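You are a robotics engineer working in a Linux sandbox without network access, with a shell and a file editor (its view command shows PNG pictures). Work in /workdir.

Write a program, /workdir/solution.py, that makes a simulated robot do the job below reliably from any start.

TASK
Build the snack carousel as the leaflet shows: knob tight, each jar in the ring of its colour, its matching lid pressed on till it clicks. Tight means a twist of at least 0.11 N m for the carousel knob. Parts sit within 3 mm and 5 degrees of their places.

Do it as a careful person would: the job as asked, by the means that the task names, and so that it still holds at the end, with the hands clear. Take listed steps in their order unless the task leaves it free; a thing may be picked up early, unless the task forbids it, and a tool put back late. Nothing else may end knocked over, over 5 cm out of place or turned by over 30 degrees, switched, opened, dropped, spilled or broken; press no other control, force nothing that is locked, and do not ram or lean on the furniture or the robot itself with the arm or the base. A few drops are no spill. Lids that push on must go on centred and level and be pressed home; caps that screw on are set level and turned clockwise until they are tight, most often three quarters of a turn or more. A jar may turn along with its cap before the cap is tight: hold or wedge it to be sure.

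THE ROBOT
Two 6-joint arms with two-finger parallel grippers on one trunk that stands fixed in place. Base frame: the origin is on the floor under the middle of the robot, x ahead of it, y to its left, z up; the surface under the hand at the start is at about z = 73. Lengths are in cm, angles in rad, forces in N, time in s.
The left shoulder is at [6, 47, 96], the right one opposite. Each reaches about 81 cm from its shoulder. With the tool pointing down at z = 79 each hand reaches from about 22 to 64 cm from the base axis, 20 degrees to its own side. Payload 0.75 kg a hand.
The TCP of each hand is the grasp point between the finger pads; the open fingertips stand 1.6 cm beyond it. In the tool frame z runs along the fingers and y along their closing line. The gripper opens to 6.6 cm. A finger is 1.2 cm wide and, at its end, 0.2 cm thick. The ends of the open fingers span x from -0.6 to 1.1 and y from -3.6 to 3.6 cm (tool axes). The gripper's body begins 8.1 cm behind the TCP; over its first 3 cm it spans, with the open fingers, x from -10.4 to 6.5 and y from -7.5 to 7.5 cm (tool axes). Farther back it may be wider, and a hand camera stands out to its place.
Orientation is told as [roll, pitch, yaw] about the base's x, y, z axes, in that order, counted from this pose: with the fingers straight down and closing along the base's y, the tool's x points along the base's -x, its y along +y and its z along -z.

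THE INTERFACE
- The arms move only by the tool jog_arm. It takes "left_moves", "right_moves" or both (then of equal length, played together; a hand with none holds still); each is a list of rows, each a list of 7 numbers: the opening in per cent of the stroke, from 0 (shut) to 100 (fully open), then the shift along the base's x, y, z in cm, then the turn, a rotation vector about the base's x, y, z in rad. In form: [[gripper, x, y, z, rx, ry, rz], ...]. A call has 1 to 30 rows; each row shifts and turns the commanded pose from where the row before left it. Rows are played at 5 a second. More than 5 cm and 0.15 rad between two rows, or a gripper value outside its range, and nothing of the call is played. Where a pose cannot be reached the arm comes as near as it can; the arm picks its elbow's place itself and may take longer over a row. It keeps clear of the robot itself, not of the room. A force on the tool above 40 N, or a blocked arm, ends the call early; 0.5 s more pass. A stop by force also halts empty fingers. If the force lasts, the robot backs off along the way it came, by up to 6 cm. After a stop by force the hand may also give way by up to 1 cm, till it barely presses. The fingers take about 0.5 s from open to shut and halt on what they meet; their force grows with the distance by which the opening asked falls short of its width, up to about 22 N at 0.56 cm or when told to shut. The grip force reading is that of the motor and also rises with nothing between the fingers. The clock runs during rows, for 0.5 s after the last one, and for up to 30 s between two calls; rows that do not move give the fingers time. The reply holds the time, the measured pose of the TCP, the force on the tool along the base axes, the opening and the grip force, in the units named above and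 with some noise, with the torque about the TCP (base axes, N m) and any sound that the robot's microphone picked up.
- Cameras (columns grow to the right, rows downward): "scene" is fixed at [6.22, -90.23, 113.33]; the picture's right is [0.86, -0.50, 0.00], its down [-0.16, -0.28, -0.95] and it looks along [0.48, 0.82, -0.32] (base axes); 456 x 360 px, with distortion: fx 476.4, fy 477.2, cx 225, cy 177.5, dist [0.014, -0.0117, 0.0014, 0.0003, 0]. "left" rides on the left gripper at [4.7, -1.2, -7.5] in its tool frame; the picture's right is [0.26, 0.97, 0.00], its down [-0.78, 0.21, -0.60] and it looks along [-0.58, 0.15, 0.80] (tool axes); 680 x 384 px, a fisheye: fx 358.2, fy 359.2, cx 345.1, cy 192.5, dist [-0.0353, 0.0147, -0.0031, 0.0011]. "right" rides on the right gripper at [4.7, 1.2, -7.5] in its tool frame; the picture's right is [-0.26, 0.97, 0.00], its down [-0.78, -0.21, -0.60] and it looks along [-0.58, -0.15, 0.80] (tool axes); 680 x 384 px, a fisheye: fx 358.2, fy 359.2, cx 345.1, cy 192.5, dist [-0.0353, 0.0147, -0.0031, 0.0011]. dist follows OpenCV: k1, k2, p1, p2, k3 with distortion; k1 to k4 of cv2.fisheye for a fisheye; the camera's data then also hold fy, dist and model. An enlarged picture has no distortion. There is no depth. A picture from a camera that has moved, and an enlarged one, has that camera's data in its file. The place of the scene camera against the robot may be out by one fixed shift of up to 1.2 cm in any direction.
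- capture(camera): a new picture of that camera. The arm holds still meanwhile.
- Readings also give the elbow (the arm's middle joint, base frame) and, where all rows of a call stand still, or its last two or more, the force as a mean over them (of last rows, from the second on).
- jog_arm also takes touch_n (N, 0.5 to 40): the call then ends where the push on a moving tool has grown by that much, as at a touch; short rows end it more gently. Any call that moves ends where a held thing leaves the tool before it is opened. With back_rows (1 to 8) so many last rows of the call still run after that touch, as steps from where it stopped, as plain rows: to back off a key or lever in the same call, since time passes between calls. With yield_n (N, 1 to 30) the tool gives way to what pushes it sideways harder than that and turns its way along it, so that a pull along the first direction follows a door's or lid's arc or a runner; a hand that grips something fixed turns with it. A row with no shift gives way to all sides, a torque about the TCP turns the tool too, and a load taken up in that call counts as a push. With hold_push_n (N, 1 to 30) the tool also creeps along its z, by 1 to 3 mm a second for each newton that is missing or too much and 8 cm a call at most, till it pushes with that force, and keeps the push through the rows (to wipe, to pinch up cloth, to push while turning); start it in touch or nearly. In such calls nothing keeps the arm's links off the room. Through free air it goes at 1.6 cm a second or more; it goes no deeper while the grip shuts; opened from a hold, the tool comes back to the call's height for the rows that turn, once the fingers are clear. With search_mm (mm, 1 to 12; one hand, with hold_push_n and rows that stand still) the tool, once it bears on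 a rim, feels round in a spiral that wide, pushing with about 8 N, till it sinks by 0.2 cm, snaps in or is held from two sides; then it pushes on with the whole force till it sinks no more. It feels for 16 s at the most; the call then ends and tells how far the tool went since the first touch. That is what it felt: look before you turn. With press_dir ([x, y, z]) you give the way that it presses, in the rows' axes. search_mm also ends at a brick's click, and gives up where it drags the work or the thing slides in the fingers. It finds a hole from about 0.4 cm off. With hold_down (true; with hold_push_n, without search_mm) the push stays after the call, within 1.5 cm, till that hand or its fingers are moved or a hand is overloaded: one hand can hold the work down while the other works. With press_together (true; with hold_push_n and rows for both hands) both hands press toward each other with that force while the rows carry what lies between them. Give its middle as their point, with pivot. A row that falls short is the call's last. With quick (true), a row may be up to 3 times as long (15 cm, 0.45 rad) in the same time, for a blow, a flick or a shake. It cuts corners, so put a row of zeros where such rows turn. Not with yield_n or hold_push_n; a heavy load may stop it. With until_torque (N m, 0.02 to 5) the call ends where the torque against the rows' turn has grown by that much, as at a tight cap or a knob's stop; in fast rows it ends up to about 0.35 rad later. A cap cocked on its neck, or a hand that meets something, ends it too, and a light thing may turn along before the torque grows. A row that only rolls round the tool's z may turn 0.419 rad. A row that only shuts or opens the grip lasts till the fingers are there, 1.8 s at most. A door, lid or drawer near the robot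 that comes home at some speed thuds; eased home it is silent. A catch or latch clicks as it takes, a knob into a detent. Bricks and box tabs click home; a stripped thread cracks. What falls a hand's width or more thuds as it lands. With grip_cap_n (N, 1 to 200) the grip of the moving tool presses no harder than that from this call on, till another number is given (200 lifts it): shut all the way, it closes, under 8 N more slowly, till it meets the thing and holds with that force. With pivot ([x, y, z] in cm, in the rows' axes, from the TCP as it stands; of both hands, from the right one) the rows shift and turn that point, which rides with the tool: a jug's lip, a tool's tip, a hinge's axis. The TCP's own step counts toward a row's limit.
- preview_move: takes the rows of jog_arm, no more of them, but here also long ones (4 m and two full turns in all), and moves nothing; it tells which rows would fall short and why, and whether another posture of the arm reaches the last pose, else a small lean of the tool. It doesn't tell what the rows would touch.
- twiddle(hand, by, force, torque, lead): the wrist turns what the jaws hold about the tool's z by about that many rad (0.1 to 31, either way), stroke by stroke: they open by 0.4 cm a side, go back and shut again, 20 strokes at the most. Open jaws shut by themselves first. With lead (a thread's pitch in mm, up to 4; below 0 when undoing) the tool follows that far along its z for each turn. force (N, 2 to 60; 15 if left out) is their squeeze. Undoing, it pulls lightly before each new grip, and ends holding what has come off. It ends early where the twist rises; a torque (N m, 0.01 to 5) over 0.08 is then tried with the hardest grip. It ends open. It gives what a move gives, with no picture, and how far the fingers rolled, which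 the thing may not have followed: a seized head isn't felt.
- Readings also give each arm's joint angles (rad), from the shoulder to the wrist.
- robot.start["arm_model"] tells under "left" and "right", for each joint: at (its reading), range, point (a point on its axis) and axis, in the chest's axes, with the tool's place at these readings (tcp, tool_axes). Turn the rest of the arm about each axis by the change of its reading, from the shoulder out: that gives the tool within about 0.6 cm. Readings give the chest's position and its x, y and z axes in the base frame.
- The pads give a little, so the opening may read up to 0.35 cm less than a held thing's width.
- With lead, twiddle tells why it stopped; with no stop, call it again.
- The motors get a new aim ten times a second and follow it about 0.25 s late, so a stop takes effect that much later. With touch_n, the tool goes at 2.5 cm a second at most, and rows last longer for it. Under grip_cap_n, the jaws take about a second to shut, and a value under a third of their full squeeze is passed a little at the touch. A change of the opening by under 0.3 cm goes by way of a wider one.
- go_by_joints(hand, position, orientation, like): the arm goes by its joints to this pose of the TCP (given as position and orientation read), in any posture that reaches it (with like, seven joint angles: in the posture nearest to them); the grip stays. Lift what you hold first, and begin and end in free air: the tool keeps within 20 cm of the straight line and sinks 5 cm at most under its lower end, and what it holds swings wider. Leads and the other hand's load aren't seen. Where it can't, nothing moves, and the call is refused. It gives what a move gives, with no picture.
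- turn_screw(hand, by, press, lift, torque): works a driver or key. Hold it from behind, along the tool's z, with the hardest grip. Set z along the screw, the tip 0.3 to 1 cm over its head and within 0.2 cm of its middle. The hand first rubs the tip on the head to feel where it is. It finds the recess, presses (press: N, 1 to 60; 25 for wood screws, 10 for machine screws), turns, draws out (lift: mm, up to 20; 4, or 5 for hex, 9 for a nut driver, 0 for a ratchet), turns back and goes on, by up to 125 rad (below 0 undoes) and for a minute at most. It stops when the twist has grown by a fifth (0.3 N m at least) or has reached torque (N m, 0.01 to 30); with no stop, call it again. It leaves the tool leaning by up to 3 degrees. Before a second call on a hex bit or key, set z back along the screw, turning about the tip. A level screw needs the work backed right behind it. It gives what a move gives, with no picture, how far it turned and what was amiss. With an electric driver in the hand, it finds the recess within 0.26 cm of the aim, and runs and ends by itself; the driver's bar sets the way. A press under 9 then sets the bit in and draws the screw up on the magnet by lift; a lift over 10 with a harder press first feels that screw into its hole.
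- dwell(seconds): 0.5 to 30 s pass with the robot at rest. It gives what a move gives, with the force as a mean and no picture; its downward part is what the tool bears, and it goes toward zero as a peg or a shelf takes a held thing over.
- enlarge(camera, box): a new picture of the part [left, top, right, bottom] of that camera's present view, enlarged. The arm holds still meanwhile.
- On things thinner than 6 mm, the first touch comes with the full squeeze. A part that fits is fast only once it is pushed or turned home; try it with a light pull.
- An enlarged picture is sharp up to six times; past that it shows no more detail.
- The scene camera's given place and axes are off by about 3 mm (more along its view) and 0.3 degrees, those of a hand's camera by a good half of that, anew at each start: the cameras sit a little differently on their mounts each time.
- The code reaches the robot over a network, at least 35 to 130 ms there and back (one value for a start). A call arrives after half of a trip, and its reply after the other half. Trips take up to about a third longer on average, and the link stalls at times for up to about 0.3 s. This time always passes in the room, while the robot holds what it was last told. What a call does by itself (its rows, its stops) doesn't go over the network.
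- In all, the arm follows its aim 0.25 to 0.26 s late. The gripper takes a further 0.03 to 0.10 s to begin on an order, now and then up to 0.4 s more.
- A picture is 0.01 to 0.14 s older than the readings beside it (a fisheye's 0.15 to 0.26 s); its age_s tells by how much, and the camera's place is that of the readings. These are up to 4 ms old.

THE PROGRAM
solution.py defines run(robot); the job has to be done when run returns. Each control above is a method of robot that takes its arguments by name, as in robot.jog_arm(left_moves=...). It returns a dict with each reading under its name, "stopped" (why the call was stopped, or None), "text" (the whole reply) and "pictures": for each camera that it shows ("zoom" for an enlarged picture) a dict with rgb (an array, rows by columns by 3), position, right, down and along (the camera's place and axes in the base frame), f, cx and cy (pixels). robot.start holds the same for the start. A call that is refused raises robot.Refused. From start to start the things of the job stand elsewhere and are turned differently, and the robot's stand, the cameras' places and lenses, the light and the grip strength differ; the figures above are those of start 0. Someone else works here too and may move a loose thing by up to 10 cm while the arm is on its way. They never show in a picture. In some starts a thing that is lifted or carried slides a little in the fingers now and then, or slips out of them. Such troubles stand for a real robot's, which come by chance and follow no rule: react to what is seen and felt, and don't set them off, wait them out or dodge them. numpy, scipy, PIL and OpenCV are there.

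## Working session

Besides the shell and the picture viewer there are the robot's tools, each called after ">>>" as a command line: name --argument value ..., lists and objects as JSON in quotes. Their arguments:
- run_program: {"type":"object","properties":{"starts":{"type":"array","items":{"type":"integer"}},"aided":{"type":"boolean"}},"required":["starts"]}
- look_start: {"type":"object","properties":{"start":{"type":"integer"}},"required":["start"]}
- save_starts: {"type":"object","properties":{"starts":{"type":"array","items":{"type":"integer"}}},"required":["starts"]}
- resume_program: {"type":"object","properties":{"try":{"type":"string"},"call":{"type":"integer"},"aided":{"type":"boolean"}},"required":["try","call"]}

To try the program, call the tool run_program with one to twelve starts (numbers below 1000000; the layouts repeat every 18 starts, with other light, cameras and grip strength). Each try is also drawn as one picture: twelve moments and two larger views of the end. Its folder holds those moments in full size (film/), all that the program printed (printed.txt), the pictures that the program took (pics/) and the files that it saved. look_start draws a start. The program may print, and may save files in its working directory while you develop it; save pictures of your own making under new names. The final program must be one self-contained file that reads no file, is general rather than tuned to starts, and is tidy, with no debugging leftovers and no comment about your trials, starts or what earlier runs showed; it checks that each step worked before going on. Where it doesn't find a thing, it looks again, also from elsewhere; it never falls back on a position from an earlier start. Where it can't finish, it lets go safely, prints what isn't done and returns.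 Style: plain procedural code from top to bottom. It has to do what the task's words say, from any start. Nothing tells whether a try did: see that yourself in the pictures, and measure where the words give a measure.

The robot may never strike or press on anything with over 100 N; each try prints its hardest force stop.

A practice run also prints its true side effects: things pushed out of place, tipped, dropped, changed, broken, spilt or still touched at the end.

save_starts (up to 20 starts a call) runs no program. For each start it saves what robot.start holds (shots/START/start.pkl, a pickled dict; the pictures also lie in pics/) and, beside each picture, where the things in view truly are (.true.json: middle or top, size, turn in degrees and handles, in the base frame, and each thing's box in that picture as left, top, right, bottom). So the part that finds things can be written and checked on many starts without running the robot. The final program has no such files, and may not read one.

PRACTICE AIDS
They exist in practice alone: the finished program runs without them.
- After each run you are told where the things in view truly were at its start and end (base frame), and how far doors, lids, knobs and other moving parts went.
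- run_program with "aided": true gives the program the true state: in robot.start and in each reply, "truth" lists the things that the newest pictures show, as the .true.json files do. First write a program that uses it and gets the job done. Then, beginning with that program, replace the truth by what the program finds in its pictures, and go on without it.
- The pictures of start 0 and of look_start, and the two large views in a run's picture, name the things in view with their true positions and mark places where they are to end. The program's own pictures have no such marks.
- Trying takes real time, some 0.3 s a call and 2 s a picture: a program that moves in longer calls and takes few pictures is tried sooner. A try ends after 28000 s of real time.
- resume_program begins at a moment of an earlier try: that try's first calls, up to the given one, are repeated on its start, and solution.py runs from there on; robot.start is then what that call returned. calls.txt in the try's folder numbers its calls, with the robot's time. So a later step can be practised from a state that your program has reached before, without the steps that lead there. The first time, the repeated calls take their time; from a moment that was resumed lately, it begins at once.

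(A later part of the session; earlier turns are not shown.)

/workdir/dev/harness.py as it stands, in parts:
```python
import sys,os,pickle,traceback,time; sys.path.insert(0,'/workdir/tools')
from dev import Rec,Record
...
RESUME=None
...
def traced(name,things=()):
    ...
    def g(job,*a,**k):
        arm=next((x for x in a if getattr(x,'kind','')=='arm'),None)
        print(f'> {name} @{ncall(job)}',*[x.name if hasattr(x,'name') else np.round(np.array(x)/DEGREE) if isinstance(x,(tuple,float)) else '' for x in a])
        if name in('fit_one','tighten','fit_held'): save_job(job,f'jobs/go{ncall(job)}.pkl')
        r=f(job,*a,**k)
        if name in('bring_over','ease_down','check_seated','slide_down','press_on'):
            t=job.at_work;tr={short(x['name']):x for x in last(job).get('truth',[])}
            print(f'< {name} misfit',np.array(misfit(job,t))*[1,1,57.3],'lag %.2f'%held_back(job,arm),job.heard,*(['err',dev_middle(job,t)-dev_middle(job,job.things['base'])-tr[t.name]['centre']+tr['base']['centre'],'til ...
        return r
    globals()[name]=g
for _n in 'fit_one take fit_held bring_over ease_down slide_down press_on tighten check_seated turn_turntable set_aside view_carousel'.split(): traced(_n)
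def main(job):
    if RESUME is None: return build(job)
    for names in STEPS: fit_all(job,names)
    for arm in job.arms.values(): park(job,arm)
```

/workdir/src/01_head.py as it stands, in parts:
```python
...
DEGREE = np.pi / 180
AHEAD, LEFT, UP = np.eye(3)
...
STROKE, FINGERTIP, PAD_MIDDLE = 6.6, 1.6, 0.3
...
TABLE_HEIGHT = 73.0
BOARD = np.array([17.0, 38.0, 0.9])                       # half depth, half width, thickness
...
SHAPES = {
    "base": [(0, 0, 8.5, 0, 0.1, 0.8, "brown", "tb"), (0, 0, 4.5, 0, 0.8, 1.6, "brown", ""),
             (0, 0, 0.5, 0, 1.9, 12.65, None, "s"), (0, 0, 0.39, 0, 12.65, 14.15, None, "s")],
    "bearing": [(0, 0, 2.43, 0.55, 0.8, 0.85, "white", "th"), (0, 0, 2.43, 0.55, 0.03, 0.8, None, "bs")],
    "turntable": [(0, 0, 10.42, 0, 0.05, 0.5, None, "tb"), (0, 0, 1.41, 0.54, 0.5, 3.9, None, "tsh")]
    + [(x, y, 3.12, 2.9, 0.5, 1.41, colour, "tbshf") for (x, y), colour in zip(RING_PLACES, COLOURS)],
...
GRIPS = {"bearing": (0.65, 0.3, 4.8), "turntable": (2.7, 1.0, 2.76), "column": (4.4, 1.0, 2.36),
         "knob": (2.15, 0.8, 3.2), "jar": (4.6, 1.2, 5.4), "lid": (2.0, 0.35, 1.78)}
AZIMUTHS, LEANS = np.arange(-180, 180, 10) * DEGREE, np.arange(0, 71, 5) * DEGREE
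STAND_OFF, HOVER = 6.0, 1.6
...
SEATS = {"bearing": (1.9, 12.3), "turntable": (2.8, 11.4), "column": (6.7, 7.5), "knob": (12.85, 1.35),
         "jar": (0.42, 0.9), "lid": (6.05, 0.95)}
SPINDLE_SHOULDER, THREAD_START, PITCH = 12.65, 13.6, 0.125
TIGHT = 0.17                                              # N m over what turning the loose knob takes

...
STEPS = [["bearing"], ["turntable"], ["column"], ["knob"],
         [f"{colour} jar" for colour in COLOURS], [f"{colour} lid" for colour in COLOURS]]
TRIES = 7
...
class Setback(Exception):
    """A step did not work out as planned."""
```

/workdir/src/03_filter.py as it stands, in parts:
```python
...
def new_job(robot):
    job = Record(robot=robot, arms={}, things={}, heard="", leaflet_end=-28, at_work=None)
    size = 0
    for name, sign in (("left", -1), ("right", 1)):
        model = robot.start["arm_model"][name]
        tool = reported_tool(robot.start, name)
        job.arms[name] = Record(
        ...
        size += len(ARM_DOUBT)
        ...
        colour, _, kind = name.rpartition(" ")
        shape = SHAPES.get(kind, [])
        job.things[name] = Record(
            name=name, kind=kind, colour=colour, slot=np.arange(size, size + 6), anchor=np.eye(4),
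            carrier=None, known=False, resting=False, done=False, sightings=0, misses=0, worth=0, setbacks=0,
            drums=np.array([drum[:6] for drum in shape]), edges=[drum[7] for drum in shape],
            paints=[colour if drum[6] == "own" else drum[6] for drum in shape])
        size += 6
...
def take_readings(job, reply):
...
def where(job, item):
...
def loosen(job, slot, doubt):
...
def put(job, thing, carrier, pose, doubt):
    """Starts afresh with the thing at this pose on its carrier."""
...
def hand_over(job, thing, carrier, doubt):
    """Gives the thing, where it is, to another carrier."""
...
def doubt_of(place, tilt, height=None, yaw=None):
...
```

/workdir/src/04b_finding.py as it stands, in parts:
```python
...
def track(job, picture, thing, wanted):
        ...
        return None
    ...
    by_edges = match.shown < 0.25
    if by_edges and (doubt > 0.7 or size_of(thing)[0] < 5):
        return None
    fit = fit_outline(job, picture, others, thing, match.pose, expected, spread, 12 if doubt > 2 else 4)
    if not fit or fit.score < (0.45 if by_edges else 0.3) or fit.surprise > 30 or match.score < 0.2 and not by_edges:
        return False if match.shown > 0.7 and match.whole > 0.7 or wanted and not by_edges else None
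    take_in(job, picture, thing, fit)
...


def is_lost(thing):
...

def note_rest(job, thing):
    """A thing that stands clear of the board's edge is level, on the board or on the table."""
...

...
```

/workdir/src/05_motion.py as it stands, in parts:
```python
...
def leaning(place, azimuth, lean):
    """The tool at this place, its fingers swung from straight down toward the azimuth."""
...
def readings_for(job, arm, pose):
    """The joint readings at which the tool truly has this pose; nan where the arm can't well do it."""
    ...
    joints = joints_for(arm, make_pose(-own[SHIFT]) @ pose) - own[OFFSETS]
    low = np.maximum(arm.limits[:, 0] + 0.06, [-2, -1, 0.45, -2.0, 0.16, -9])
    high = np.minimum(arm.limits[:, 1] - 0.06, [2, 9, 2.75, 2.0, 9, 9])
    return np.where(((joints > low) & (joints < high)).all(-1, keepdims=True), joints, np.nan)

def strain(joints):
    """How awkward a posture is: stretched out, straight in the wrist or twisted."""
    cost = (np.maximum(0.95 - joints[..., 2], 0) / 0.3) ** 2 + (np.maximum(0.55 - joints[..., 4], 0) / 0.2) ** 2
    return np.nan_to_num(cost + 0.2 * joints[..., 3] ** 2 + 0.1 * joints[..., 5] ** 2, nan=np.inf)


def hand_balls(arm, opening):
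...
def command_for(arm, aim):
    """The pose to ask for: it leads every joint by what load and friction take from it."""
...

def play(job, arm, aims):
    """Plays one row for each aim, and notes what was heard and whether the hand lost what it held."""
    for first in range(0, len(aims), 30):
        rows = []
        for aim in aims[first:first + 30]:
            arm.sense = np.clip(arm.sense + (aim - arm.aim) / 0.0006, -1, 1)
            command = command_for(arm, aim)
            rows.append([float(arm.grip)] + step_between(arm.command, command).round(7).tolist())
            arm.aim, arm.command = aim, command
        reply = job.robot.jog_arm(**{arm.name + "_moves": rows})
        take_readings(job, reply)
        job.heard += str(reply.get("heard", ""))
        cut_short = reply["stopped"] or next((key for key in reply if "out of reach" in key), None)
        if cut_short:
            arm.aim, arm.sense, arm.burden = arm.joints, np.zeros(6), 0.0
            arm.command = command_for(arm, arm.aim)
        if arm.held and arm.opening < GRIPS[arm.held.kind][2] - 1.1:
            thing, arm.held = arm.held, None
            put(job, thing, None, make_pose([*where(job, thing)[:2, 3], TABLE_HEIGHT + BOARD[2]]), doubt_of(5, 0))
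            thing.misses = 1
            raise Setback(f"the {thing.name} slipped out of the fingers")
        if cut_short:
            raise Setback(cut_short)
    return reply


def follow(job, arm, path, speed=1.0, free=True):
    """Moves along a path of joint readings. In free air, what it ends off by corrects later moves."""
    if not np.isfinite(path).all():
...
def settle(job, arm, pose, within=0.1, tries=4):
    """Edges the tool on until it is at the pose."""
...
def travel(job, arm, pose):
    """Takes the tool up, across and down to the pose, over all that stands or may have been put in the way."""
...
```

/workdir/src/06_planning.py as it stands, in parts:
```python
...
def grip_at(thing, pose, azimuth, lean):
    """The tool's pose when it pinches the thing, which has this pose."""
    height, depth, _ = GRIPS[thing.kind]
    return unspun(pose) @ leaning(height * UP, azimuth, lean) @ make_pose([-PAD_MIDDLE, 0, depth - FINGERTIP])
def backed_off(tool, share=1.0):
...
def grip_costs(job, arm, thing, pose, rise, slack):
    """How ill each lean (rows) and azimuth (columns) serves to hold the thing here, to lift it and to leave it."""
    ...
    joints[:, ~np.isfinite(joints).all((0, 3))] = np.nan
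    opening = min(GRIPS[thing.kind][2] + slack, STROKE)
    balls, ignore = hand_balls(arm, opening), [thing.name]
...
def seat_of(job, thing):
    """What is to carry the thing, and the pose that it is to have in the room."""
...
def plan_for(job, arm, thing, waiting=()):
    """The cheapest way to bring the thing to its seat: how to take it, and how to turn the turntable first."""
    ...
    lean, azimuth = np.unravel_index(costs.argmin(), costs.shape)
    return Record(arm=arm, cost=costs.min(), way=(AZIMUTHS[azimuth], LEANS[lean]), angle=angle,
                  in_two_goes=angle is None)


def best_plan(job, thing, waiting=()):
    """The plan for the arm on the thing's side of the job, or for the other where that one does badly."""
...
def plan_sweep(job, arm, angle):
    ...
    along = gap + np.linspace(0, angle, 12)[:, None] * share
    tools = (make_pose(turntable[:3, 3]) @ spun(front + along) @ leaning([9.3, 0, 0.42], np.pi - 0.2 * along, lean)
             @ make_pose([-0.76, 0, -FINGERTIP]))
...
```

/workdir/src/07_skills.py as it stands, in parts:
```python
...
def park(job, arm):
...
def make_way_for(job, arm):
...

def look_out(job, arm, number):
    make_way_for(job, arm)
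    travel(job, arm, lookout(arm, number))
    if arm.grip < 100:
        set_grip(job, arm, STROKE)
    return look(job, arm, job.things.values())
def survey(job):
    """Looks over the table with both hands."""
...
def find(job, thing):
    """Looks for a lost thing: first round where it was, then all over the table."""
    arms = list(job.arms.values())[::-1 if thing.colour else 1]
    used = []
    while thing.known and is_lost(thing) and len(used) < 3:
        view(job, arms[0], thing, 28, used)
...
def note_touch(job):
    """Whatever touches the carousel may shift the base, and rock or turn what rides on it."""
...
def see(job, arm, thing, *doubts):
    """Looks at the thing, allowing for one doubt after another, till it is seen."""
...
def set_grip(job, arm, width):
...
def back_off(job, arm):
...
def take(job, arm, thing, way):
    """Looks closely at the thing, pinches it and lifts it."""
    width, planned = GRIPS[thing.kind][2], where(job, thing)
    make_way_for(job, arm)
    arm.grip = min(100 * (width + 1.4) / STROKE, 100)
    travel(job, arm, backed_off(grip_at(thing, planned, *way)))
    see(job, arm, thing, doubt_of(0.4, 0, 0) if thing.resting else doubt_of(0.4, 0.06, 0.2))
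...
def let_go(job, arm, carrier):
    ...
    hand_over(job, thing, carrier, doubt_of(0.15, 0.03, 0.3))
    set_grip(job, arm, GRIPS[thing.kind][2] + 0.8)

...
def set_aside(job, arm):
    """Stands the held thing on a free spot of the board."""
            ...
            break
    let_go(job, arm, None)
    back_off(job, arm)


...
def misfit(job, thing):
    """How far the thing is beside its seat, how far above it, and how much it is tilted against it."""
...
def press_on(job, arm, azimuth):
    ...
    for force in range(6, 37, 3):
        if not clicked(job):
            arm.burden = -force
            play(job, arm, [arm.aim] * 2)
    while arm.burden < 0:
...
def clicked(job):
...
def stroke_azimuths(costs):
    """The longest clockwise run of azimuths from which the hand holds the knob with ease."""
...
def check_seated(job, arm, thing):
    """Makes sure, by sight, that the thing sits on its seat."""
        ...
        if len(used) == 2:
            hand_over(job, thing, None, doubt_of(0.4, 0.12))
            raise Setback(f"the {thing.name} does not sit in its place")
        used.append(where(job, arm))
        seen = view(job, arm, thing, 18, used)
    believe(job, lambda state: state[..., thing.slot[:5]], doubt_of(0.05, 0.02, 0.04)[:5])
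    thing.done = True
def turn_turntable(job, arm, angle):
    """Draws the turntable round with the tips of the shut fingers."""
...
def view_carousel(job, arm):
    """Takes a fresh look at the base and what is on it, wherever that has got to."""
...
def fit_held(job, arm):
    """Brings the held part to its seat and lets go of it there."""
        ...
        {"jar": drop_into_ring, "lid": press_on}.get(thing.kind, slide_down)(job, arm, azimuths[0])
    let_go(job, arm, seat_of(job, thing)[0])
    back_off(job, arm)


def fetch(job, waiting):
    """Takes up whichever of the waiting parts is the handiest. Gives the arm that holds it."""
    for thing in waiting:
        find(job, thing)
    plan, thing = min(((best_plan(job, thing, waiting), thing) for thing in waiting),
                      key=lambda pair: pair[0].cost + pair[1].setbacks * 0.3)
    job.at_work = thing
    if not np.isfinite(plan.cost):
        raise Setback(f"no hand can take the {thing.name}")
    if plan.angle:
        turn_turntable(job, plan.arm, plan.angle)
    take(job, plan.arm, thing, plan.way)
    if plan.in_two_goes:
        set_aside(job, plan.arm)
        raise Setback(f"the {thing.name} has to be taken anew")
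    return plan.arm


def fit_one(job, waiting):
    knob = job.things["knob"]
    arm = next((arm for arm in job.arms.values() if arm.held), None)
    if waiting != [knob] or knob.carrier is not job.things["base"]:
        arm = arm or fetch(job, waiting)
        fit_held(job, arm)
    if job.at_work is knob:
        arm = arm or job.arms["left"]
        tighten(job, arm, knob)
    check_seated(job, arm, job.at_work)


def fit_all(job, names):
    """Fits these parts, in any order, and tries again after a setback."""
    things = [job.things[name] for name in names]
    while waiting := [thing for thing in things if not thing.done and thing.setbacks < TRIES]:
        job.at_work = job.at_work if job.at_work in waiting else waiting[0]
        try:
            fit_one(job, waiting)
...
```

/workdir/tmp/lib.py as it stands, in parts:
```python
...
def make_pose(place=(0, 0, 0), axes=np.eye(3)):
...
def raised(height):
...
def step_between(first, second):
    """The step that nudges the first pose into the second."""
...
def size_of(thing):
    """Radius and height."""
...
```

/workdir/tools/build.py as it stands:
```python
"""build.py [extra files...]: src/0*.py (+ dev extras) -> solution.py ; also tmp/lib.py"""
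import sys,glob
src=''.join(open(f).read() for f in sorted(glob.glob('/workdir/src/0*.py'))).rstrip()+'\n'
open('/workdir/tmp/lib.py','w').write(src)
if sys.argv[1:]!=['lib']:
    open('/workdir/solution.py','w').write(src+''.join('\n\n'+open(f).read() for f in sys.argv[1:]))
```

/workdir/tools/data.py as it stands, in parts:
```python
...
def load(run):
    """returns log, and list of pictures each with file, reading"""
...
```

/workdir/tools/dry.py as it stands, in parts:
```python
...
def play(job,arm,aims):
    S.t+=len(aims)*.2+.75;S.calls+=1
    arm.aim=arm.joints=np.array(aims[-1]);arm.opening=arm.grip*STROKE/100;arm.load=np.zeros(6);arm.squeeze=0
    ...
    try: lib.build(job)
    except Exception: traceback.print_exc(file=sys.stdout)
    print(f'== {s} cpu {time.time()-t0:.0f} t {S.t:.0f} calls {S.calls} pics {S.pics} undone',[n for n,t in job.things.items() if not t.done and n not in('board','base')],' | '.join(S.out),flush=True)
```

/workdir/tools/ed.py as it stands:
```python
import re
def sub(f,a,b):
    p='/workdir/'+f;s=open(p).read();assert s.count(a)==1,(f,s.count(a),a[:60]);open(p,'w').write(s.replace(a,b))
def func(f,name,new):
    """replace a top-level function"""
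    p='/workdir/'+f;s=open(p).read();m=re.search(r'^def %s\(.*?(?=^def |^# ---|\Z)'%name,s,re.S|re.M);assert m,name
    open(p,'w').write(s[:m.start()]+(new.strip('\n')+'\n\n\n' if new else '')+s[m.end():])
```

```bash
cd /workdir; cat > tmp/e.py <<'EOF'
import sys; sys.path.insert(0,'/workdir/tools')
from ed import *
f='src/01_head.py'
sub(f,'10.42, 0,','10.44, 0,')
sub(f,'"jar": (0.42, 0.9)','"jar": (0.5, 0.9)')
sub(f,'TIGHT = 0.17                                              # N m over what turning the loose knob takes','TIGHT, IDLE_TWIST = 0.11, 0.12                            # N m: what is asked, and what the joints alone read')
sub(f,'AZIMUTHS, LEANS =','FAR_JAR_GRIPS = [(5.5, 0.7), (5.8, 0.2)]\nAZIMUTHS, LEANS =')
f='src/03_filter.py'
sub(f,'leaflet_end=-28, at_work=None)','leaflet_end=-28, at_work=None, mover=None)')
sub(f,'''            paints=[colour if drum[6] == "own" else drum[6] for drum in shape])''','''            paints=[colour if drum[6] == "own" else drum[6] for drum in shape], pinch=pinch, width=width)''')
sub(f,'''        shape = SHAPES.get(kind, [])
''','''        shape = SHAPES.get(kind, [])
        *pinch, width = GRIPS.get(kind, [0])
''')
f='src/04b_finding.py'
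sub(f,'''    if by_edges and (doubt > 0.7 or size_of(thing)[0] < 5):''','''    if by_edges and (doubt > 0.7 or size_of(thing)[0] < 5 and not wanted):''')
sub(f,'''    if not fit or fit.score < (0.45 if by_edges else 0.3) or fit.surprise > 30 or match.score < 0.2 and not by_edges:
''','''    least = 0.45 if by_edges else 0.3 if match.score > 0.2 else 0.6 if wanted else 1
    if not fit or fit.score < least or fit.surprise > 30:
''')
f='src/05_motion.py'
sub(f,'''[-2, -1, 0.45, -2.0, 0.16, -9])
    high = np.minimum(arm.limits[:, 1] - 0.06,''','''[-2, -1, 0.45, -2.0, 0.12, -9])
    high = np.minimum(arm.limits[:, 1] - 0.01,''')
func(f,'strain','''
def strain(joints):
    """How awkward a posture is: bowed far forward, stretched out, straight in the wrist or twisted."""
    excess = np.maximum((joints[..., [1, 2, 4]] - [1.12, 0.95, 0.55]) / [0.03, -0.3, -0.2], 0)
    return np.nan_to_num((excess ** 2).sum(-1) + 0.2 * joints[..., 3] ** 2 + 0.1 * joints[..., 5] ** 2, nan=np.inf)
''')
func(f,'play','''
def play(job, arm, aims):
    """Plays a row for each aim, and notes what was heard and whether the hand lost what it held."""
    rows, job.mover = [], arm
    for aim in aims:
        arm.sense = np.clip(arm.sense + (aim - arm.aim) / 0.0006, -1, 1)
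        command = command_for(arm, aim)
        step = step_between(arm.command, command)
        pieces = int(max(norm(step[:3]) / 4.9, norm(step[3:]) / 0.148)) + 1
        rows += [[float(arm.grip)] + (step / pieces).round(7).tolist()] * pieces
        arm.aim, arm.command = aim, command
    for first in range(0, len(rows), 30):
        reply = job.robot.jog_arm(**{arm.name + "_moves": rows[first:first + 30]})
        take_readings(job, reply)
        job.heard += str(reply.get("heard", ""))
        cut_short = reply["stopped"] or next((key for key in reply if "out of reach" in key), None)
        if cut_short:
            arm.aim, arm.sense, arm.burden = arm.joints, np.zeros(6), 0.0
            arm.command = command_for(arm, arm.aim)
            break
    if arm.held and arm.opening < min(arm.held.width - 1.1, 2):
        thing, arm.held = arm.held, None
        lose(job, thing)
        raise Setback(f"the {thing.name} slipped out of the fingers")
    if cut_short:
        raise Setback(cut_short)
    return reply
''')
sub('src/04b_finding.py','''def note_rest(''','''def lose(job, thing):
    """Notes that the thing has to be looked for, beginning under where it was."""
    put(job, thing, None, make_pose([*where(job, thing)[:2, 3], TABLE_HEIGHT + BOARD[2]]), doubt_of(5, 0))
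    thing.misses, thing.done = 1, False


def note_rest(''')
f='src/06_planning.py'
sub(f,'height, depth, _ = GRIPS[thing.kind]','height, depth = thing.pinch')
sub(f,'min(GRIPS[thing.kind][2] + slack, STROKE)','min(thing.width + slack, STROKE)')
sub(f,'leaning([9.3, 0, 0.42]','leaning([9.3, 0, 0.5]')
func(f,'best_plan','''
def arms_for(job, thing):
    """Both arms, first the one on the thing's side of the job."""
    return list(job.arms.values())[::-1 if thing.colour else 1]


def best_plan(job, thing, waiting=()):
    """The plan for the nearer arm; where that does badly, with a shallower grip or for the other arm."""
    usual, (near, far) = GRIPS[thing.kind][:2], arms_for(job, thing)
    ways = [(near, usual), (far, usual)] + [(near, pinch) for pinch in FAR_JAR_GRIPS if thing.kind == "jar"]
    plans = []
    for number, (arm, thing.pinch) in enumerate(ways):
        if all(plan.cost > 3.5 + number for plan in plans):
            plans.append(plan_for(job, arm, thing, waiting))
            plans[-1].cost += number
    plan = min(plans, key=lambda plan: plan.cost)
    thing.pinch = plan.pinch
    return plan
''')
sub(f,'''angle=angle,
                  in_two_goes=angle is None)''','''angle=angle,
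                  in_two_goes=angle is None, pinch=thing.pinch)''')
f='src/07_skills.py'
sub(f,'''    arms = list(job.arms.values())[::-1 if thing.colour else 1]
    used = []
''','''    arms, used = arms_for(job, thing), []
''')
sub(f,'''    width, planned = GRIPS[thing.kind][2], where(job, thing)
    make_way_for(job, arm)
''','''    width, planned = thing.width, where(job, thing)
    make_way_for(job, arm)
    if way[1] > 32 * DEGREE and thing.name not in view(job, arm, thing):
        raise Setback(f"the {thing.name} is not where it should be")
''')
sub(f,'backed_off(grip_at(thing, planned, *way))','backed_off(grip_at(thing, where(job, thing), *way))')
sub(f,'set_grip(job, arm, GRIPS[thing.kind][2] + 0.8)','set_grip(job, arm, thing.width + 0.8)\n    back_off(job, arm)')
sub(f,'''    let_go(job, arm, None)
    back_off(job, arm)
''','''    let_go(job, arm, None)
''')
sub(f,'''    if not clicked(job):
        raise Setback(f"the {lid.name} did not click")''','''    if not clicked(job):
        let_go(job, arm, seat_of(job, lid)[0])
        raise Setback(f"the {lid.name} did not click")''')
func(f,'tighten','''
def is_tight(twists):
    """Whether the latest twists pass the idle ones by what is asked; the fewer they are, the more so."""
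    return any(np.mean(twists[-count:]) - np.median(twists) > TIGHT + 0.2 / count for count in (1, 2, 4, 8))


def tighten(job, arm, knob):
    """Turns the knob clockwise, stroke by stroke about one pivot, till it twists back at the hand."""
    costs = grip_costs(job, arm, knob, where(job, knob), 0.5, 2.4)[:9]
    lean = np.argmax([len(stroke_azimuths(row)) for row in costs])
    azimuths = stroke_azimuths(costs[lean])
    if len(azimuths) < 3:
        raise Setback("the hand has no room to turn the knob")
    pivot, twists = make_pose(where(job, knob)[:3, 3]), [IDLE_TWIST] * 12
    make_way_for(job, arm)
    arm.grip = 85
    travel(job, arm, backed_off(grip_at(knob, pivot, azimuths[0], LEANS[lean])))
    for stroke in range(int(10 * 2 * np.pi / np.ptp(azimuths))):
        note_touch(job)
        see(job, arm, knob, doubt_of(0.01, 0, 0.04), doubt_of(0.2, 0.05))
        drift = (where(job, knob) - pivot)[:3, 3]
        pivot[:3, 3] += drift if stroke == 0 or norm(drift[:2]) > 0.5 else drift * UP
        settle(job, arm, grip_at(knob, pivot, azimuths[0], LEANS[lean]), 0.18, 2)
        set_grip(job, arm, 0)
        if abs(arm.opening - knob.width) > 0.4:
            raise Setback("the fingers missed the knob")
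        step = np.interp(misfit(job, knob)[1], [0.16, 0.4], [0.17, 1.2])
        stops = np.linspace(azimuths[0], azimuths[-1], int(np.ptp(azimuths) / step) + 2)
        for first, last in zip(stops, stops[1:]):
            tools = raised(-0.08) @ grip_at(knob, pivot, np.linspace(first, last, 8), LEANS[lean])
            follow(job, arm, readings_for(job, arm, tools), 1.2, False)
            twists.append(arm.load[5])
            if is_tight(twists):
                set_grip(job, arm, knob.width + 2.4)
                return back_off(job, arm)
        set_grip(job, arm, knob.width + 2.4)
        knob.anchor = raised(-PITCH * np.ptp(azimuths) / (2 * np.pi)) @ knob.anchor
        follow(job, arm, readings_for(job, arm, grip_at(knob, pivot, azimuths[::-1], LEANS[lean])), 1.3)
    raise Setback("the knob does not get tight")
''')
sub(f,'''            hand_over(job, thing, None, doubt_of(0.4, 0.12))
            raise''','''            raise''')
sub(f,'''        used.append(where(job, arm))
        seen = view(job, arm, thing, 18, used)''','''        used.append(where(job, arm))
        loosen(job, thing.slot, doubt_of(0.25, 0.06) * len(used))
        seen = view(job, arm, thing, 18, used)''')
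s=open('/workdir/'+f).read();i=s.index('    let_go(job, arm, seat_of(job, thing)[0])\n    back_off')
s=s[:i]+'''    let_go(job, arm, seat_of(job, thing)[0])


def fetch(job, waiting):
    """Takes up whichever of the waiting parts is the handiest. One that is awkward to hold is first set aside."""
    for job.at_work in waiting:
        find(job, job.at_work)
    plan, thing = min(((best_plan(job, thing, waiting), thing) for thing in waiting),
                      key=lambda pair: pair[0].cost + pair[1].setbacks * 0.3)
    job.at_work = thing
    if not np.isfinite(plan.cost):
        raise Setback(f"no hand can take the {thing.name}")
    if plan.angle:
        turn_turntable(job, plan.arm, plan.angle)
    take(job, plan.arm, thing, plan.way)
    if plan.in_two_goes:
        set_aside(job, plan.arm)
        thing.setbacks += 1


def advance(job, waiting):
    """Does what comes next for the waiting parts."""
    arm, knob = job.mover, job.things["knob"]
    if arm.held:
        fit_held(job, arm)
        if job.at_work is not knob:
            check_seated(job, arm, job.at_work)
    elif knob in waiting and knob.carrier:
        tighten(job, job.arms["left"], knob)
        check_seated(job, job.arms["left"], knob)
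    else:
        fetch(job, waiting)


def recover(job):
    """Frees the fingers after a setback, and takes a fresh look at the carousel and at the part."""
    arm, thing = job.mover, job.at_work
    at_carousel = norm((where(job, arm) - where(job, job.things["base"]))[:2, 3]) < 16
    if arm.held and thing.setbacks % 2 == 0:
        set_aside(job, arm)
    elif arm.held:
        arm, = (other for other in job.arms.values() if other is not arm)
    elif arm.grip == 0:
        set_grip(job, arm, arm.opening + 1)
    if at_carousel:
        note_touch(job)
        view_carousel(job, arm)
    used = []
    while not is_lost(thing) and all(other.held is not thing for other in job.arms.values()):
        loosen(job, thing.slot, doubt_of(0.4, 0, 0) if thing.resting else doubt_of(0.4, 0.1))
        if thing.name in view(job, arms_for(job, thing)[0], thing, 22, used):
            break
        used.append(where(job, job.mover))
        if len(used) == 2:
            lose(job, thing)


def fit_all(job, names):
    """Fits these parts, in any order, and tries again after a setback."""
    things, troubled = [job.things[name] for name in names], False
    while waiting := [thing for thing in things if not thing.done]:
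        if any(thing.setbacks >= TRIES for thing in waiting):
            raise Setback(f"the {job.at_work.name} could not be fitted")
        try:
            recover(job) if troubled else advance(job, waiting)
            troubled = False
        except Setback as setback:
            print(f"Setback: {setback}.")
            job.at_work.setbacks += 1
            troubled = not troubled


def withdraw(job):
    """Sets down what a hand still holds, and takes both hands clear of the work."""
    for arm in sorted(job.arms.values(), key=lambda arm: arm is not job.mover):
        try:
            if arm.held:
                set_aside(job, arm)
            if arm.grip == 0:
                set_grip(job, arm, arm.opening + 1)
            park(job, arm)
        except Setback as setback:
            print(f"The {arm.name} hand could not withdraw: {setback}.")


def build(job):
    try:
        survey(job)
        for names in STEPS:
            fit_all(job, names)
    except Setback as setback:
        print(f"Giving up: {setback}.")
    withdraw(job)
    undone = [name for names in STEPS for name in names if not job.things[name].done]
    print(f"Not done: {', '.join(undone)}." if undone else "The carousel is built.")


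def run(robot):
    build(new_job(robot))
'''
s=s.replace('''            look_out(job, arm, number)


def view(''','''            look_out(job, arm, number)
    find(job, job.things["base"])


def view(''')
open('/workdir/'+f,'w').write(s)
f='dev/harness.py'
sub(f,"if name in('fit_one','tighten','fit_held')","if name=='advance'")
sub(f,"'fit_one take fit_held bring_over","'advance recover take bring_over")
sub(f,"        print(f'> {name} @","        if name not in('ease_down','slide_down','press_on','check_seated'): print(f'> {name} @")
sub(f,'''    if RESUME is None: return build(job)
    for names in STEPS: fit_all(job,names)
    for arm in job.arms.values(): park(job,arm)''','''    if RESUME is not None: globals()['survey']=lambda job:None
    build(job)''')
EOF
python3 tmp/e.py; python3 tools/build.py lib; cd tools; export OMP_NUM_THREADS=1; (timeout 560 python3 dry.py 0 1 2 3 4 5 6 7 8 > ../tmp/d1.txt 2>&1 ) & timeout 560 python3 dry.py 9 10 11 12 13 14 15 16 17 > ../tmp/d2.txt 2>&1; wait; cat ../tmp/d1.txt ../tmp/d2.txt | uniq -c | cut -c1-420
```

```text
      1 Traceback (most recent call last):
      1   File "/workdir/tools/dry.py", line 32, in <module>
      1     try: lib.build(job)
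      1          ~~~~~~~~~^^^^^
      1   File "/workdir/tmp/lib.py", line 1619, in build
      1     fit_all(job, names)
      1     ~~~~~~~^^^^^^^^^^^^
      1   File "/workdir/tmp/lib.py", line 1594, in fit_all
      1     recover(job) if troubled else advance(job, waiting)
      1                                   ~~~~~~~^^^^^^^^^^^^^^
      1   File "/workdir/tmp/lib.py", line 1553, in advance
      1     if arm.held:
      1        ^^^^^^^^
      1 AttributeError: 'NoneType' object has no attribute 'held'
      1 == 0 cpu 0 t 29 calls 11 pics 10 undone ['turntable', 'red lid', 'yellow lid', 'green lid', 'blue lid', 'purple lid', 'red jar', 'yellow jar', 'green jar', 'blue jar', 'purple jar', 'bearing', 'column', 'knob'] 
      1 Traceback (most recent call last):
      1   File "/workdir/tools/dry.py", line 32, in <module>
      1     try: lib.build(job)
      1          ~~~~~~~~~^^^^^
      1   File "/workdir/tmp/lib.py", line 1619, in build
      1     fit_all(job, names)
      1     ~~~~~~~^^^^^^^^^^^^
      1   File "/workdir/tmp/lib.py", line 1594, in fit_all
      1     recover(job) if troubled else advance(job, waiting)
      1                                   ~~~~~~~^^^^^^^^^^^^^^
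      1   File "/workdir/tmp/lib.py", line 1553, in advance
      1     if arm.held:
      1        ^^^^^^^^
      1 AttributeError: 'NoneType' object has no attribute 'held'
      1 == 1 cpu 0 t 29 calls 11 pics 10 undone ['turntable', 'red lid', 'yellow lid', 'green lid', 'blue lid', 'purple lid', 'red jar', 'yellow jar', 'green jar', 'blue jar', 'purple jar', 'bearing', 'column', 'knob'] 
      1 Traceback (most recent call last):
      1   File "/workdir/tools/dry.py", line 32, in <module>
      1     try: lib.build(job)
      1          ~~~~~~~~~^^^^^
      1   File "/workdir/tmp/lib.py", line 1619, in build
      1     fit_all(job, names)
      1     ~~~~~~~^^^^^^^^^^^^
      1   File "/workdir/tmp/lib.py", line 1594, in fit_all
      1     recover(job) if troubled else advance(job, waiting)
      1                                   ~~~~~~~^^^^^^^^^^^^^^
      1   File "/workdir/tmp/lib.py", line 1553, in advance
      1     if arm.held:
      1        ^^^^^^^^
      1 AttributeError: 'NoneType' object has no attribute 'held'
      1 == 2 cpu 0 t 29 calls 11 pics 10 undone ['turntable', 'red lid', 'yellow lid', 'green lid', 'blue lid', 'purple lid', 'red jar', 'yellow jar', 'green jar', 'blue jar', 'purple jar', 'bearing', 'column', 'knob'] 
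      1 Traceback (most recent call last):
      1   File "/workdir/tools/dry.py", line 32, in <module>
      1     try: lib.build(job)
      1          ~~~~~~~~~^^^^^
      1   File "/workdir/tmp/lib.py", line 1619, in build
      1     fit_all(job, names)
      1     ~~~~~~~^^^^^^^^^^^^
      1   File "/workdir/tmp/lib.py", line 1594, in fit_all
      1     recover(job) if troubled else advance(job, waiting)
      1                                   ~~~~~~~^^^^^^^^^^^^^^
      1   File "/workdir/tmp/lib.py", line 1553, in advance
      1     if arm.held:
      1        ^^^^^^^^
      1 AttributeError: 'NoneType' object has no attribute 'held'
      1 == 3 cpu 0 t 29 calls 11 pics 10 undone ['turntable', 'red lid', 'yellow lid', 'green lid', 'blue lid', 'purple lid', 'red jar', 'yellow jar', 'green jar', 'blue jar', 'purple jar', 'bearing', 'column', 'knob'] 
      1 Traceback (most recent call last):
      1   File "/workdir/tools/dry.py", line 32, in <module>
      1     try: lib.build(job)
      1          ~~~~~~~~~^^^^^
      1   File "/workdir/tmp/lib.py", line 1619, in build
      1     fit_all(job, names)
      1     ~~~~~~~^^^^^^^^^^^^
      1   File "/workdir/tmp/lib.py", line 1594, in fit_all
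      1     recover(job) if troubled else advance(job, waiting)
      1                                   ~~~~~~~^^^^^^^^^^^^^^
      1   File "/workdir/tmp/lib.py", line 1553, in advance
      1     if arm.held:
      1        ^^^^^^^^
      1 AttributeError: 'NoneType' object has no attribute 'held'
      1 == 4 cpu 0 t 29 calls 11 pics 10 undone ['turntable', 'red lid', 'yellow lid', 'green lid', 'blue lid', 'purple lid', 'red jar', 'yellow jar', 'green jar', 'blue jar', 'purple jar', 'bearing', 'column', 'knob'] 
      1 Traceback (most recent call last):
      1   File "/workdir/tools/dry.py", line 32, in <module>
      1     try: lib.build(job)
      1          ~~~~~~~~~^^^^^
      1   File "/workdir/tmp/lib.py", line 1619, in build
      1     fit_all(job, names)
      1     ~~~~~~~^^^^^^^^^^^^
      1   File "/workdir/tmp/lib.py", line 1594, in fit_all
      1     recover(job) if troubled else advance(job, waiting)
      1                                   ~~~~~~~^^^^^^^^^^^^^^
      1   File "/workdir/tmp/lib.py", line 1553, in advance
      1     if arm.held:
      1        ^^^^^^^^
      1 AttributeError: 'NoneType' object has no attribute 'held'
      1 == 5 cpu 0 t 29 calls 11 pics 10 undone ['turntable', 'red lid', 'yellow lid', 'green lid', 'blue lid', 'purple lid', 'red jar', 'yellow jar', 'green jar', 'blue jar', 'purple jar', 'bearing', 'column', 'knob'] 
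      1 Traceback (most recent call last):
      1   File "/workdir/tools/dry.py", line 32, in <module>
      1     try: lib.build(job)
      1          ~~~~~~~~~^^^^^
      1   File "/workdir/tmp/lib.py", line 1619, in build
      1     fit_all(job, names)
      1     ~~~~~~~^^^^^^^^^^^^
      1   File "/workdir/tmp/lib.py", line 1594, in fit_all
      1     recover(job) if troubled else advance(job, waiting)
      1                                   ~~~~~~~^^^^^^^^^^^^^^
      1   File "/workdir/tmp/lib.py", line 1553, in advance
      1     if arm.held:
      1        ^^^^^^^^
      1 AttributeError: 'NoneType' object has no attribute 'held'
      1 == 6 cpu 0 t 29 calls 11 pics 10 undone ['turntable', 'red lid', 'yellow lid', 'green lid', 'blue lid', 'purple lid', 'red jar', 'yellow jar', 'green jar', 'blue jar', 'purple jar', 'bearing', 'column', 'knob'] 
      1 Traceback (most recent call last):
      1   File "/workdir/tools/dry.py", line 32, in <module>
      1     try: lib.build(job)
      1          ~~~~~~~~~^^^^^
      1   File "/workdir/tmp/lib.py", line 1619, in build
      1     fit_all(job, names)
      1     ~~~~~~~^^^^^^^^^^^^
      1   File "/workdir/tmp/lib.py", line 1594, in fit_all
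      1     recover(job) if troubled else advance(job, waiting)
      1                                   ~~~~~~~^^^^^^^^^^^^^^
      1   File "/workdir/tmp/lib.py", line 1553, in advance
      1     if arm.held:
      1        ^^^^^^^^
      1 AttributeError: 'NoneType' object has no attribute 'held'
      1 == 7 cpu 0 t 29 calls 11 pics 10 undone ['turntable', 'red lid', 'yellow lid', 'green lid', 'blue lid', 'purple lid', 'red jar', 'yellow jar', 'green jar', 'blue jar', 'purple jar', 'bearing', 'column', 'knob'] 
      1 Traceback (most recent call last):
      1   File "/workdir/tools/dry.py", line 32, in <module>
      1     try: lib.build(job)
      1          ~~~~~~~~~^^^^^
      1   File "/workdir/tmp/lib.py", line 1619, in build
      1     fit_all(job, names)
      1     ~~~~~~~^^^^^^^^^^^^
      1   File "/workdir/tmp/lib.py", line 1594, in fit_all
      1     recover(job) if troubled else advance(job, waiting)
      1                                   ~~~~~~~^^^^^^^^^^^^^^
      1   File "/workdir/tmp/lib.py", line 1553, in advance
      1     if arm.held:
      1        ^^^^^^^^
      1 AttributeError: 'NoneType' object has no attribute 'held'
      1 == 8 cpu 0 t 29 calls 11 pics 10 undone ['turntable', 'red lid', 'yellow lid', 'green lid', 'blue lid', 'purple lid', 'red jar', 'yellow jar', 'green jar', 'blue jar', 'purple jar', 'bearing', 'column', 'knob'] 
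      1 Traceback (most recent call last):
      1   File "/workdir/tools/dry.py", line 32, in <module>
      1     try: lib.build(job)
      1          ~~~~~~~~~^^^^^
      1   File "/workdir/tmp/lib.py", line 1619, in build
      1     fit_all(job, names)
      1     ~~~~~~~^^^^^^^^^^^^
      1   File "/workdir/tmp/lib.py", line 1594, in fit_all
      1     recover(job) if troubled else advance(job, waiting)
      1                                   ~~~~~~~^^^^^^^^^^^^^^
      1   File "/workdir/tmp/lib.py", line 1553, in advance
      1     if arm.held:
      1        ^^^^^^^^
      1 AttributeError: 'NoneType' object has no attribute 'held'
      1 == 9 cpu 0 t 29 calls 11 pics 10 undone ['turntable', 'red lid', 'yellow lid', 'green lid', 'blue lid', 'purple lid', 'red jar', 'yellow jar', 'green jar', 'blue jar', 'purple jar', 'bearing', 'column', 'knob'] 
      1 Traceback (most recent call last):
      1   File "/workdir/tools/dry.py", line 32, in <module>
      1     try: lib.build(job)
      1          ~~~~~~~~~^^^^^
      1   File "/workdir/tmp/lib.py", line 1619, in build
      1     fit_all(job, names)
      1     ~~~~~~~^^^^^^^^^^^^
      1   File "/workdir/tmp/lib.py", line 1594, in fit_all
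      1     recover(job) if troubled else advance(job, waiting)
      1                                   ~~~~~~~^^^^^^^^^^^^^^
      1   File "/workdir/tmp/lib.py", line 1553, in advance
      1     if arm.held:
      1        ^^^^^^^^
      1 AttributeError: 'NoneType' object has no attribute 'held'
      1 == 10 cpu 0 t 29 calls 11 pics 10 undone ['turntable', 'red lid', 'yellow lid', 'green lid', 'blue lid', 'purple lid', 'red jar', 'yellow jar', 'green jar', 'blue jar', 'purple jar', 'bearing', 'column', 'knob'] 
      1 Traceback (most recent call last):
      1   File "/workdir/tools/dry.py", line 32, in <module>
      1     try: lib.build(job)
      1          ~~~~~~~~~^^^^^
      1   File "/workdir/tmp/lib.py", line 1619, in build
      1     fit_all(job, names)
      1     ~~~~~~~^^^^^^^^^^^^
      1   File "/workdir/tmp/lib.py", line 1594, in fit_all
      1     recover(job) if troubled else advance(job, waiting)
      1                                   ~~~~~~~^^^^^^^^^^^^^^
      1   File "/workdir/tmp/lib.py", line 1553, in advance
      1     if arm.held:
      1        ^^^^^^^^
      1 AttributeError: 'NoneType' object has no attribute 'held'
      1 == 11 cpu 0 t 28 calls 11 pics 10 undone ['turntable', 'red lid', 'yellow lid', 'green lid', 'blue lid', 'purple lid', 'red jar', 'yellow jar', 'green jar', 'blue jar', 'purple jar', 'bearing', 'column', 'knob'] 
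      1 Traceback (most recent call last):
      1   File "/workdir/tools/dry.py", line 32, in <module>
      1     try: lib.build(job)
      1          ~~~~~~~~~^^^^^
      1   File "/workdir/tmp/lib.py", line 1619, in build
      1     fit_all(job, names)
      1     ~~~~~~~^^^^^^^^^^^^
      1   File "/workdir/tmp/lib.py", line 1594, in fit_all
      1     recover(job) if troubled else advance(job, waiting)
      1                                   ~~~~~~~^^^^^^^^^^^^^^
      1   File "/workdir/tmp/lib.py", line 1553, in advance
      1     if arm.held:
      1        ^^^^^^^^
      1 AttributeError: 'NoneType' object has no attribute 'held'
      1 == 12 cpu 0 t 29 calls 11 pics 10 undone ['turntable', 'red lid', 'yellow lid', 'green lid', 'blue lid', 'purple lid', 'red jar', 'yellow jar', 'green jar', 'blue jar', 'purple jar', 'bearing', 'column', 'knob'] 
      1 Traceback (most recent call last):
      1   File "/workdir/tools/dry.py", line 32, in <module>
      1     try: lib.build(job)
      1          ~~~~~~~~~^^^^^
      1   File "/workdir/tmp/lib.py", line 1619, in build
      1     fit_all(job, names)
      1     ~~~~~~~^^^^^^^^^^^^
      1   File "/workdir/tmp/lib.py", line 1594, in fit_all
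      1     recover(job) if troubled else advance(job, waiting)
      1                                   ~~~~~~~^^^^^^^^^^^^^^
      1   File "/workdir/tmp/lib.py", line 1553, in advance
      1     if arm.held:
      1        ^^^^^^^^
      1 AttributeError: 'NoneType' object has no attribute 'held'
      1 == 13 cpu 0 t 29 calls 11 pics 10 undone ['turntable', 'red lid', 'yellow lid', 'green lid', 'blue lid', 'purple lid', 'red jar', 'yellow jar', 'green jar', 'blue jar', 'purple jar', 'bearing', 'column', 'knob'] 
      1 Traceback (most recent call last):
      1   File "/workdir/tools/dry.py", line 32, in <module>
      1     try: lib.build(job)
      1          ~~~~~~~~~^^^^^
      1   File "/workdir/tmp/lib.py", line 1619, in build
      1     fit_all(job, names)
      1     ~~~~~~~^^^^^^^^^^^^
      1   File "/workdir/tmp/lib.py", line 1594, in fit_all
      1     recover(job) if troubled else advance(job, waiting)
      1                                   ~~~~~~~^^^^^^^^^^^^^^
      1   File "/workdir/tmp/lib.py", line 1553, in advance
      1     if arm.held:
      1        ^^^^^^^^
      1 AttributeError: 'NoneType' object has no attribute 'held'
      1 == 14 cpu 0 t 28 calls 11 pics 10 undone ['turntable', 'red lid', 'yellow lid', 'green lid', 'blue lid', 'purple lid', 'red jar', 'yellow jar', 'green jar', 'blue jar', 'purple jar', 'bearing', 'column', 'knob'] 
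      1 Traceback (most recent call last):
      1   File "/workdir/tools/dry.py", line 32, in <module>
      1     try: lib.build(job)
      1          ~~~~~~~~~^^^^^
      1   File "/workdir/tmp/lib.py", line 1619, in build
      1     fit_all(job, names)
      1     ~~~~~~~^^^^^^^^^^^^
      1   File "/workdir/tmp/lib.py", line 1594, in fit_all
      1     recover(job) if troubled else advance(job, waiting)
      1                                   ~~~~~~~^^^^^^^^^^^^^^
      1   File "/workdir/tmp/lib.py", line 1553, in advance
      1     if arm.held:
      1        ^^^^^^^^
      1 AttributeError: 'NoneType' object has no attribute 'held'
      1 == 15 cpu 0 t 29 calls 11 pics 10 undone ['turntable', 'red lid', 'yellow lid', 'green lid', 'blue lid', 'purple lid', 'red jar', 'yellow jar', 'green jar', 'blue jar', 'purple jar', 'bearing', 'column', 'knob'] 
      1 Traceback (most recent call last):
      1   File "/workdir/tools/dry.py", line 32, in <module>
      1     try: lib.build(job)
      1          ~~~~~~~~~^^^^^
      1   File "/workdir/tmp/lib.py", line 1619, in build
      1     fit_all(job, names)
      1     ~~~~~~~^^^^^^^^^^^^
      1   File "/workdir/tmp/lib.py", line 1594, in fit_all
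      1     recover(job) if troubled else advance(job, waiting)
      1                                   ~~~~~~~^^^^^^^^^^^^^^
      1   File "/workdir/tmp/lib.py", line 1553, in advance
      1     if arm.held:
      1        ^^^^^^^^
      1 AttributeError: 'NoneType' object has no attribute 'held'
      1 == 16 cpu 0 t 29 calls 11 pics 10 undone ['turntable', 'red lid', 'yellow lid', 'green lid', 'blue lid', 'purple lid', 'red jar', 'yellow jar', 'green jar', 'blue jar', 'purple jar', 'bearing', 'column', 'knob'] 
      1 Traceback (most recent call last):
      1   File "/workdir/tools/dry.py", line 32, in <module>
      1     try: lib.build(job)
      1          ~~~~~~~~~^^^^^
      1   File "/workdir/tmp/lib.py", line 1619, in build
      1     fit_all(job, names)
      1     ~~~~~~~^^^^^^^^^^^^
      1   File "/workdir/tmp/lib.py", line 1594, in fit_all
      1     recover(job) if troubled else advance(job, waiting)
      1                                   ~~~~~~~^^^^^^^^^^^^^^
      1   File "/workdir/tmp/lib.py", line 1553, in advance
      1     if arm.held:
      1        ^^^^^^^^
      1 AttributeError: 'NoneType' object has no attribute 'held'
      1 == 17 cpu 0 t 29 calls 11 pics 10 undone ['turntable', 'red lid', 'yellow lid', 'green lid', 'blue lid', 'purple lid', 'red jar', 'yellow jar', 'green jar', 'blue jar', 'purple jar', 'bearing', 'column', 'knob'] 
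```

```bash
cd /workdir; cat > tmp/e.py <<'EOF'
import sys; sys.path.insert(0,'/workdir/tools')
from ed import *
f='src/07_skills.py'
sub(f,'''def advance(job, waiting):''','''def busy_arm(job):
    """The arm that holds something, or else the one that moved last."""
    return next((arm for arm in job.arms.values() if arm.held), job.mover)


def advance(job, waiting):''')
sub(f,'arm, knob = job.mover, job.things["knob"]','arm, knob = busy_arm(job), job.things["knob"]')
sub(f,'arm, thing = job.mover, job.at_work','arm, thing = busy_arm(job), job.at_work')
sub(f,'all(other.held is not thing for other in job.arms.values())','not busy_arm(job).held')
sub('tools/dry.py','S.calls+=1','S.calls+=1;job.mover=arm')
sub('tools/dry.py','traceback.print_exc(file=sys.stdout)','traceback.print_exc(-2,file=sys.stdout);break')
EOF
python3 tmp/e.py; python3 tools/build.py lib; cd tools; export OMP_NUM_THREADS=1; (timeout 560 python3 dry.py 0 1 2 3 4 5 6 7 8 > ../tmp/d1.txt 2>&1 ) & timeout 560 python3 dry.py 9 10 11 12 13 14 15 16 17 > ../tmp/d2.txt 2>&1; wait; cat ../tmp/d1.txt ../tmp/d2.txt | grep -v "is built" | uniq -c | cut -c1-130; grep -h aside ../tmp/d?.txt
```

```text
      1 == 0 cpu 24 t 693 calls 336 pics 109 undone [] be l -100/25>-50 | tu l -70/25>-50 | co l 10/25>-50 | kn l -120/25>0 | reja
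      1 == 1 cpu 24 t 646 calls 319 pics 105 undone [] be l -110/25>-50 | tu l -70/25>-50 | co l -10/25>-50 | kn l -130/25>0 | rej
      1 == 2 cpu 23 t 668 calls 321 pics 104 undone [] be l -150/25>-70 | tu l -80/25>-30 | co l -60/5>-50 | kn l -140/10>50 | rej
      1 == 3 cpu 20 t 811 calls 406 pics 126 undone [] be l 20/30>-50 | tu l 10/30>-50 | co l -150/35>-50 | kn l 50/30>-10 | blja 
      1 == 4 cpu 14 t 766 calls 382 pics 119 undone [] be l 40/25>-40 | tu l -60/25>-40 | co l -100/25>-40 | kn l -100/20>0 | reja
      1 == 5 cpu 25 t 676 calls 328 pics 107 undone [] be l 160/25>-50 | tu l -70/25>-50 | co l -100/25>-50 | kn l -110/25>0 | yej
      1 == 6 cpu 15 t 710 calls 352 pics 114 undone [] be l -50/25>-40 | tu l 40/25>-40 | co l -30/25>-40 | kn l 80/25>10 | yeja r
      1 == 7 cpu 26 t 683 calls 326 pics 106 undone [] be l -130/25>-50 | tu l -70/25>-50 | co l -50/25>-50 | kn l -120/25>0 | grj
      1 == 8 cpu 20 t 777 calls 383 pics 120 undone [] be l -100/25>-50 | tu l -70/25>-50 | co l -90/20>-50 | kn l -110/20>10 | ye
      1 == 9 cpu 17 t 700 calls 344 pics 110 undone [] be l -110/25>-50 | tu l 20/25>-50 | co l -110/20>-50 | kn l -70/20>10 | yej
      1 == 10 cpu 24 t 659 calls 326 pics 106 undone [] be l -130/25>-50 | tu l 20/25>-50 | co l -90/25>-50 | kn l 50/25>0 | blja 
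      1 == 11 cpu 24 t 650 calls 317 pics 104 undone [] be l -100/25>-50 | tu l 20/25>-50 | co l -110/25>-50 | kn l -130/25>0 | bl
      1 == 12 cpu 20 t 796 calls 389 pics 122 undone [] be l 80/25>-40 | tu l -60/25>-40 | co l -100/25>-40 | kn l -100/20>0 | yej
      1 == 13 cpu 25 t 658 calls 326 pics 106 undone [] be l -130/25>-50 | tu l -70/25>-50 | co l -120/25>-50 | kn l -80/20>-10 | 
      1 == 14 cpu 14 t 751 calls 371 pics 116 undone [] be l -170/25>-40 | tu l -60/25>-40 | co l 60/25>-40 | kn l 80/20>0 | reja 
      1 == 15 cpu 26 t 674 calls 327 pics 107 undone [] be l 100/25>-50 | tu l -70/25>-50 | co l -140/25>-50 | kn l -120/20>-10 | 
      1 == 16 cpu 27 t 667 calls 326 pics 106 undone [] be l -100/25>-50 | tu l -70/25>-50 | co l -100/25>-50 | kn l 20/20>-10 | r
      1 == 17 cpu 14 t 755 calls 374 pics 118 undone [] be l -130/25>-40 | tu l -60/25>-40 | co l 60/25>-40 | kn l 20/20>0 | reja 
== 3 cpu 20 t 811 calls 406 pics 126 undone [] be l 20/30>-50 | tu l 10/30>-50 | co l -150/35>-50 | kn l 50/30>-10 | blja r -50/10>40 | sw58 | grja r 50/10>40 | sw81 | sw27 | reja r 20/15>50 | sw54 | sw18 | puja r -80/40>20 | yeja r 20/45 | aside | sw-54 | sw-54 | yeja r 50/10>50 | yeli r 30/10>50 | grli r 30/25>40 | reli r 90/25>50 | sw81 | sw27 | puli r 30/15>50 | sw54 | sw54 | blli r -30/10>50
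== 12 cpu 20 t 796 calls 389 pics 122 undone [] be l 80/25>-40 | tu l -60/25>-40 | co l -100/25>-40 | kn l -100/20>0 | yeja r 60/30>50 | puja r -20/35>40 | sw74 | sw74 | blja r 30/20>50 | sw72 | grja r 10/20>50 | reja r 30/55 | aside | sw72 | sw72 | reja r 20/20>50 | reli r 110/20>50 | sw72 | puli r 20/20>50 | sw72 | blli r 40/20>50 | grli r -60/35>50 | sw72 | sw72 | yeli r -40/20>50
```

```bash
cd /workdir; python3 tools/build.py dev/harness.py; df -h /workdir | tail -1; du -sh runs/020*
```

```text
/dev/vda        252G  2.6G   79G   4% /
422M	runs/020_start2
209M	runs/020_start5
```

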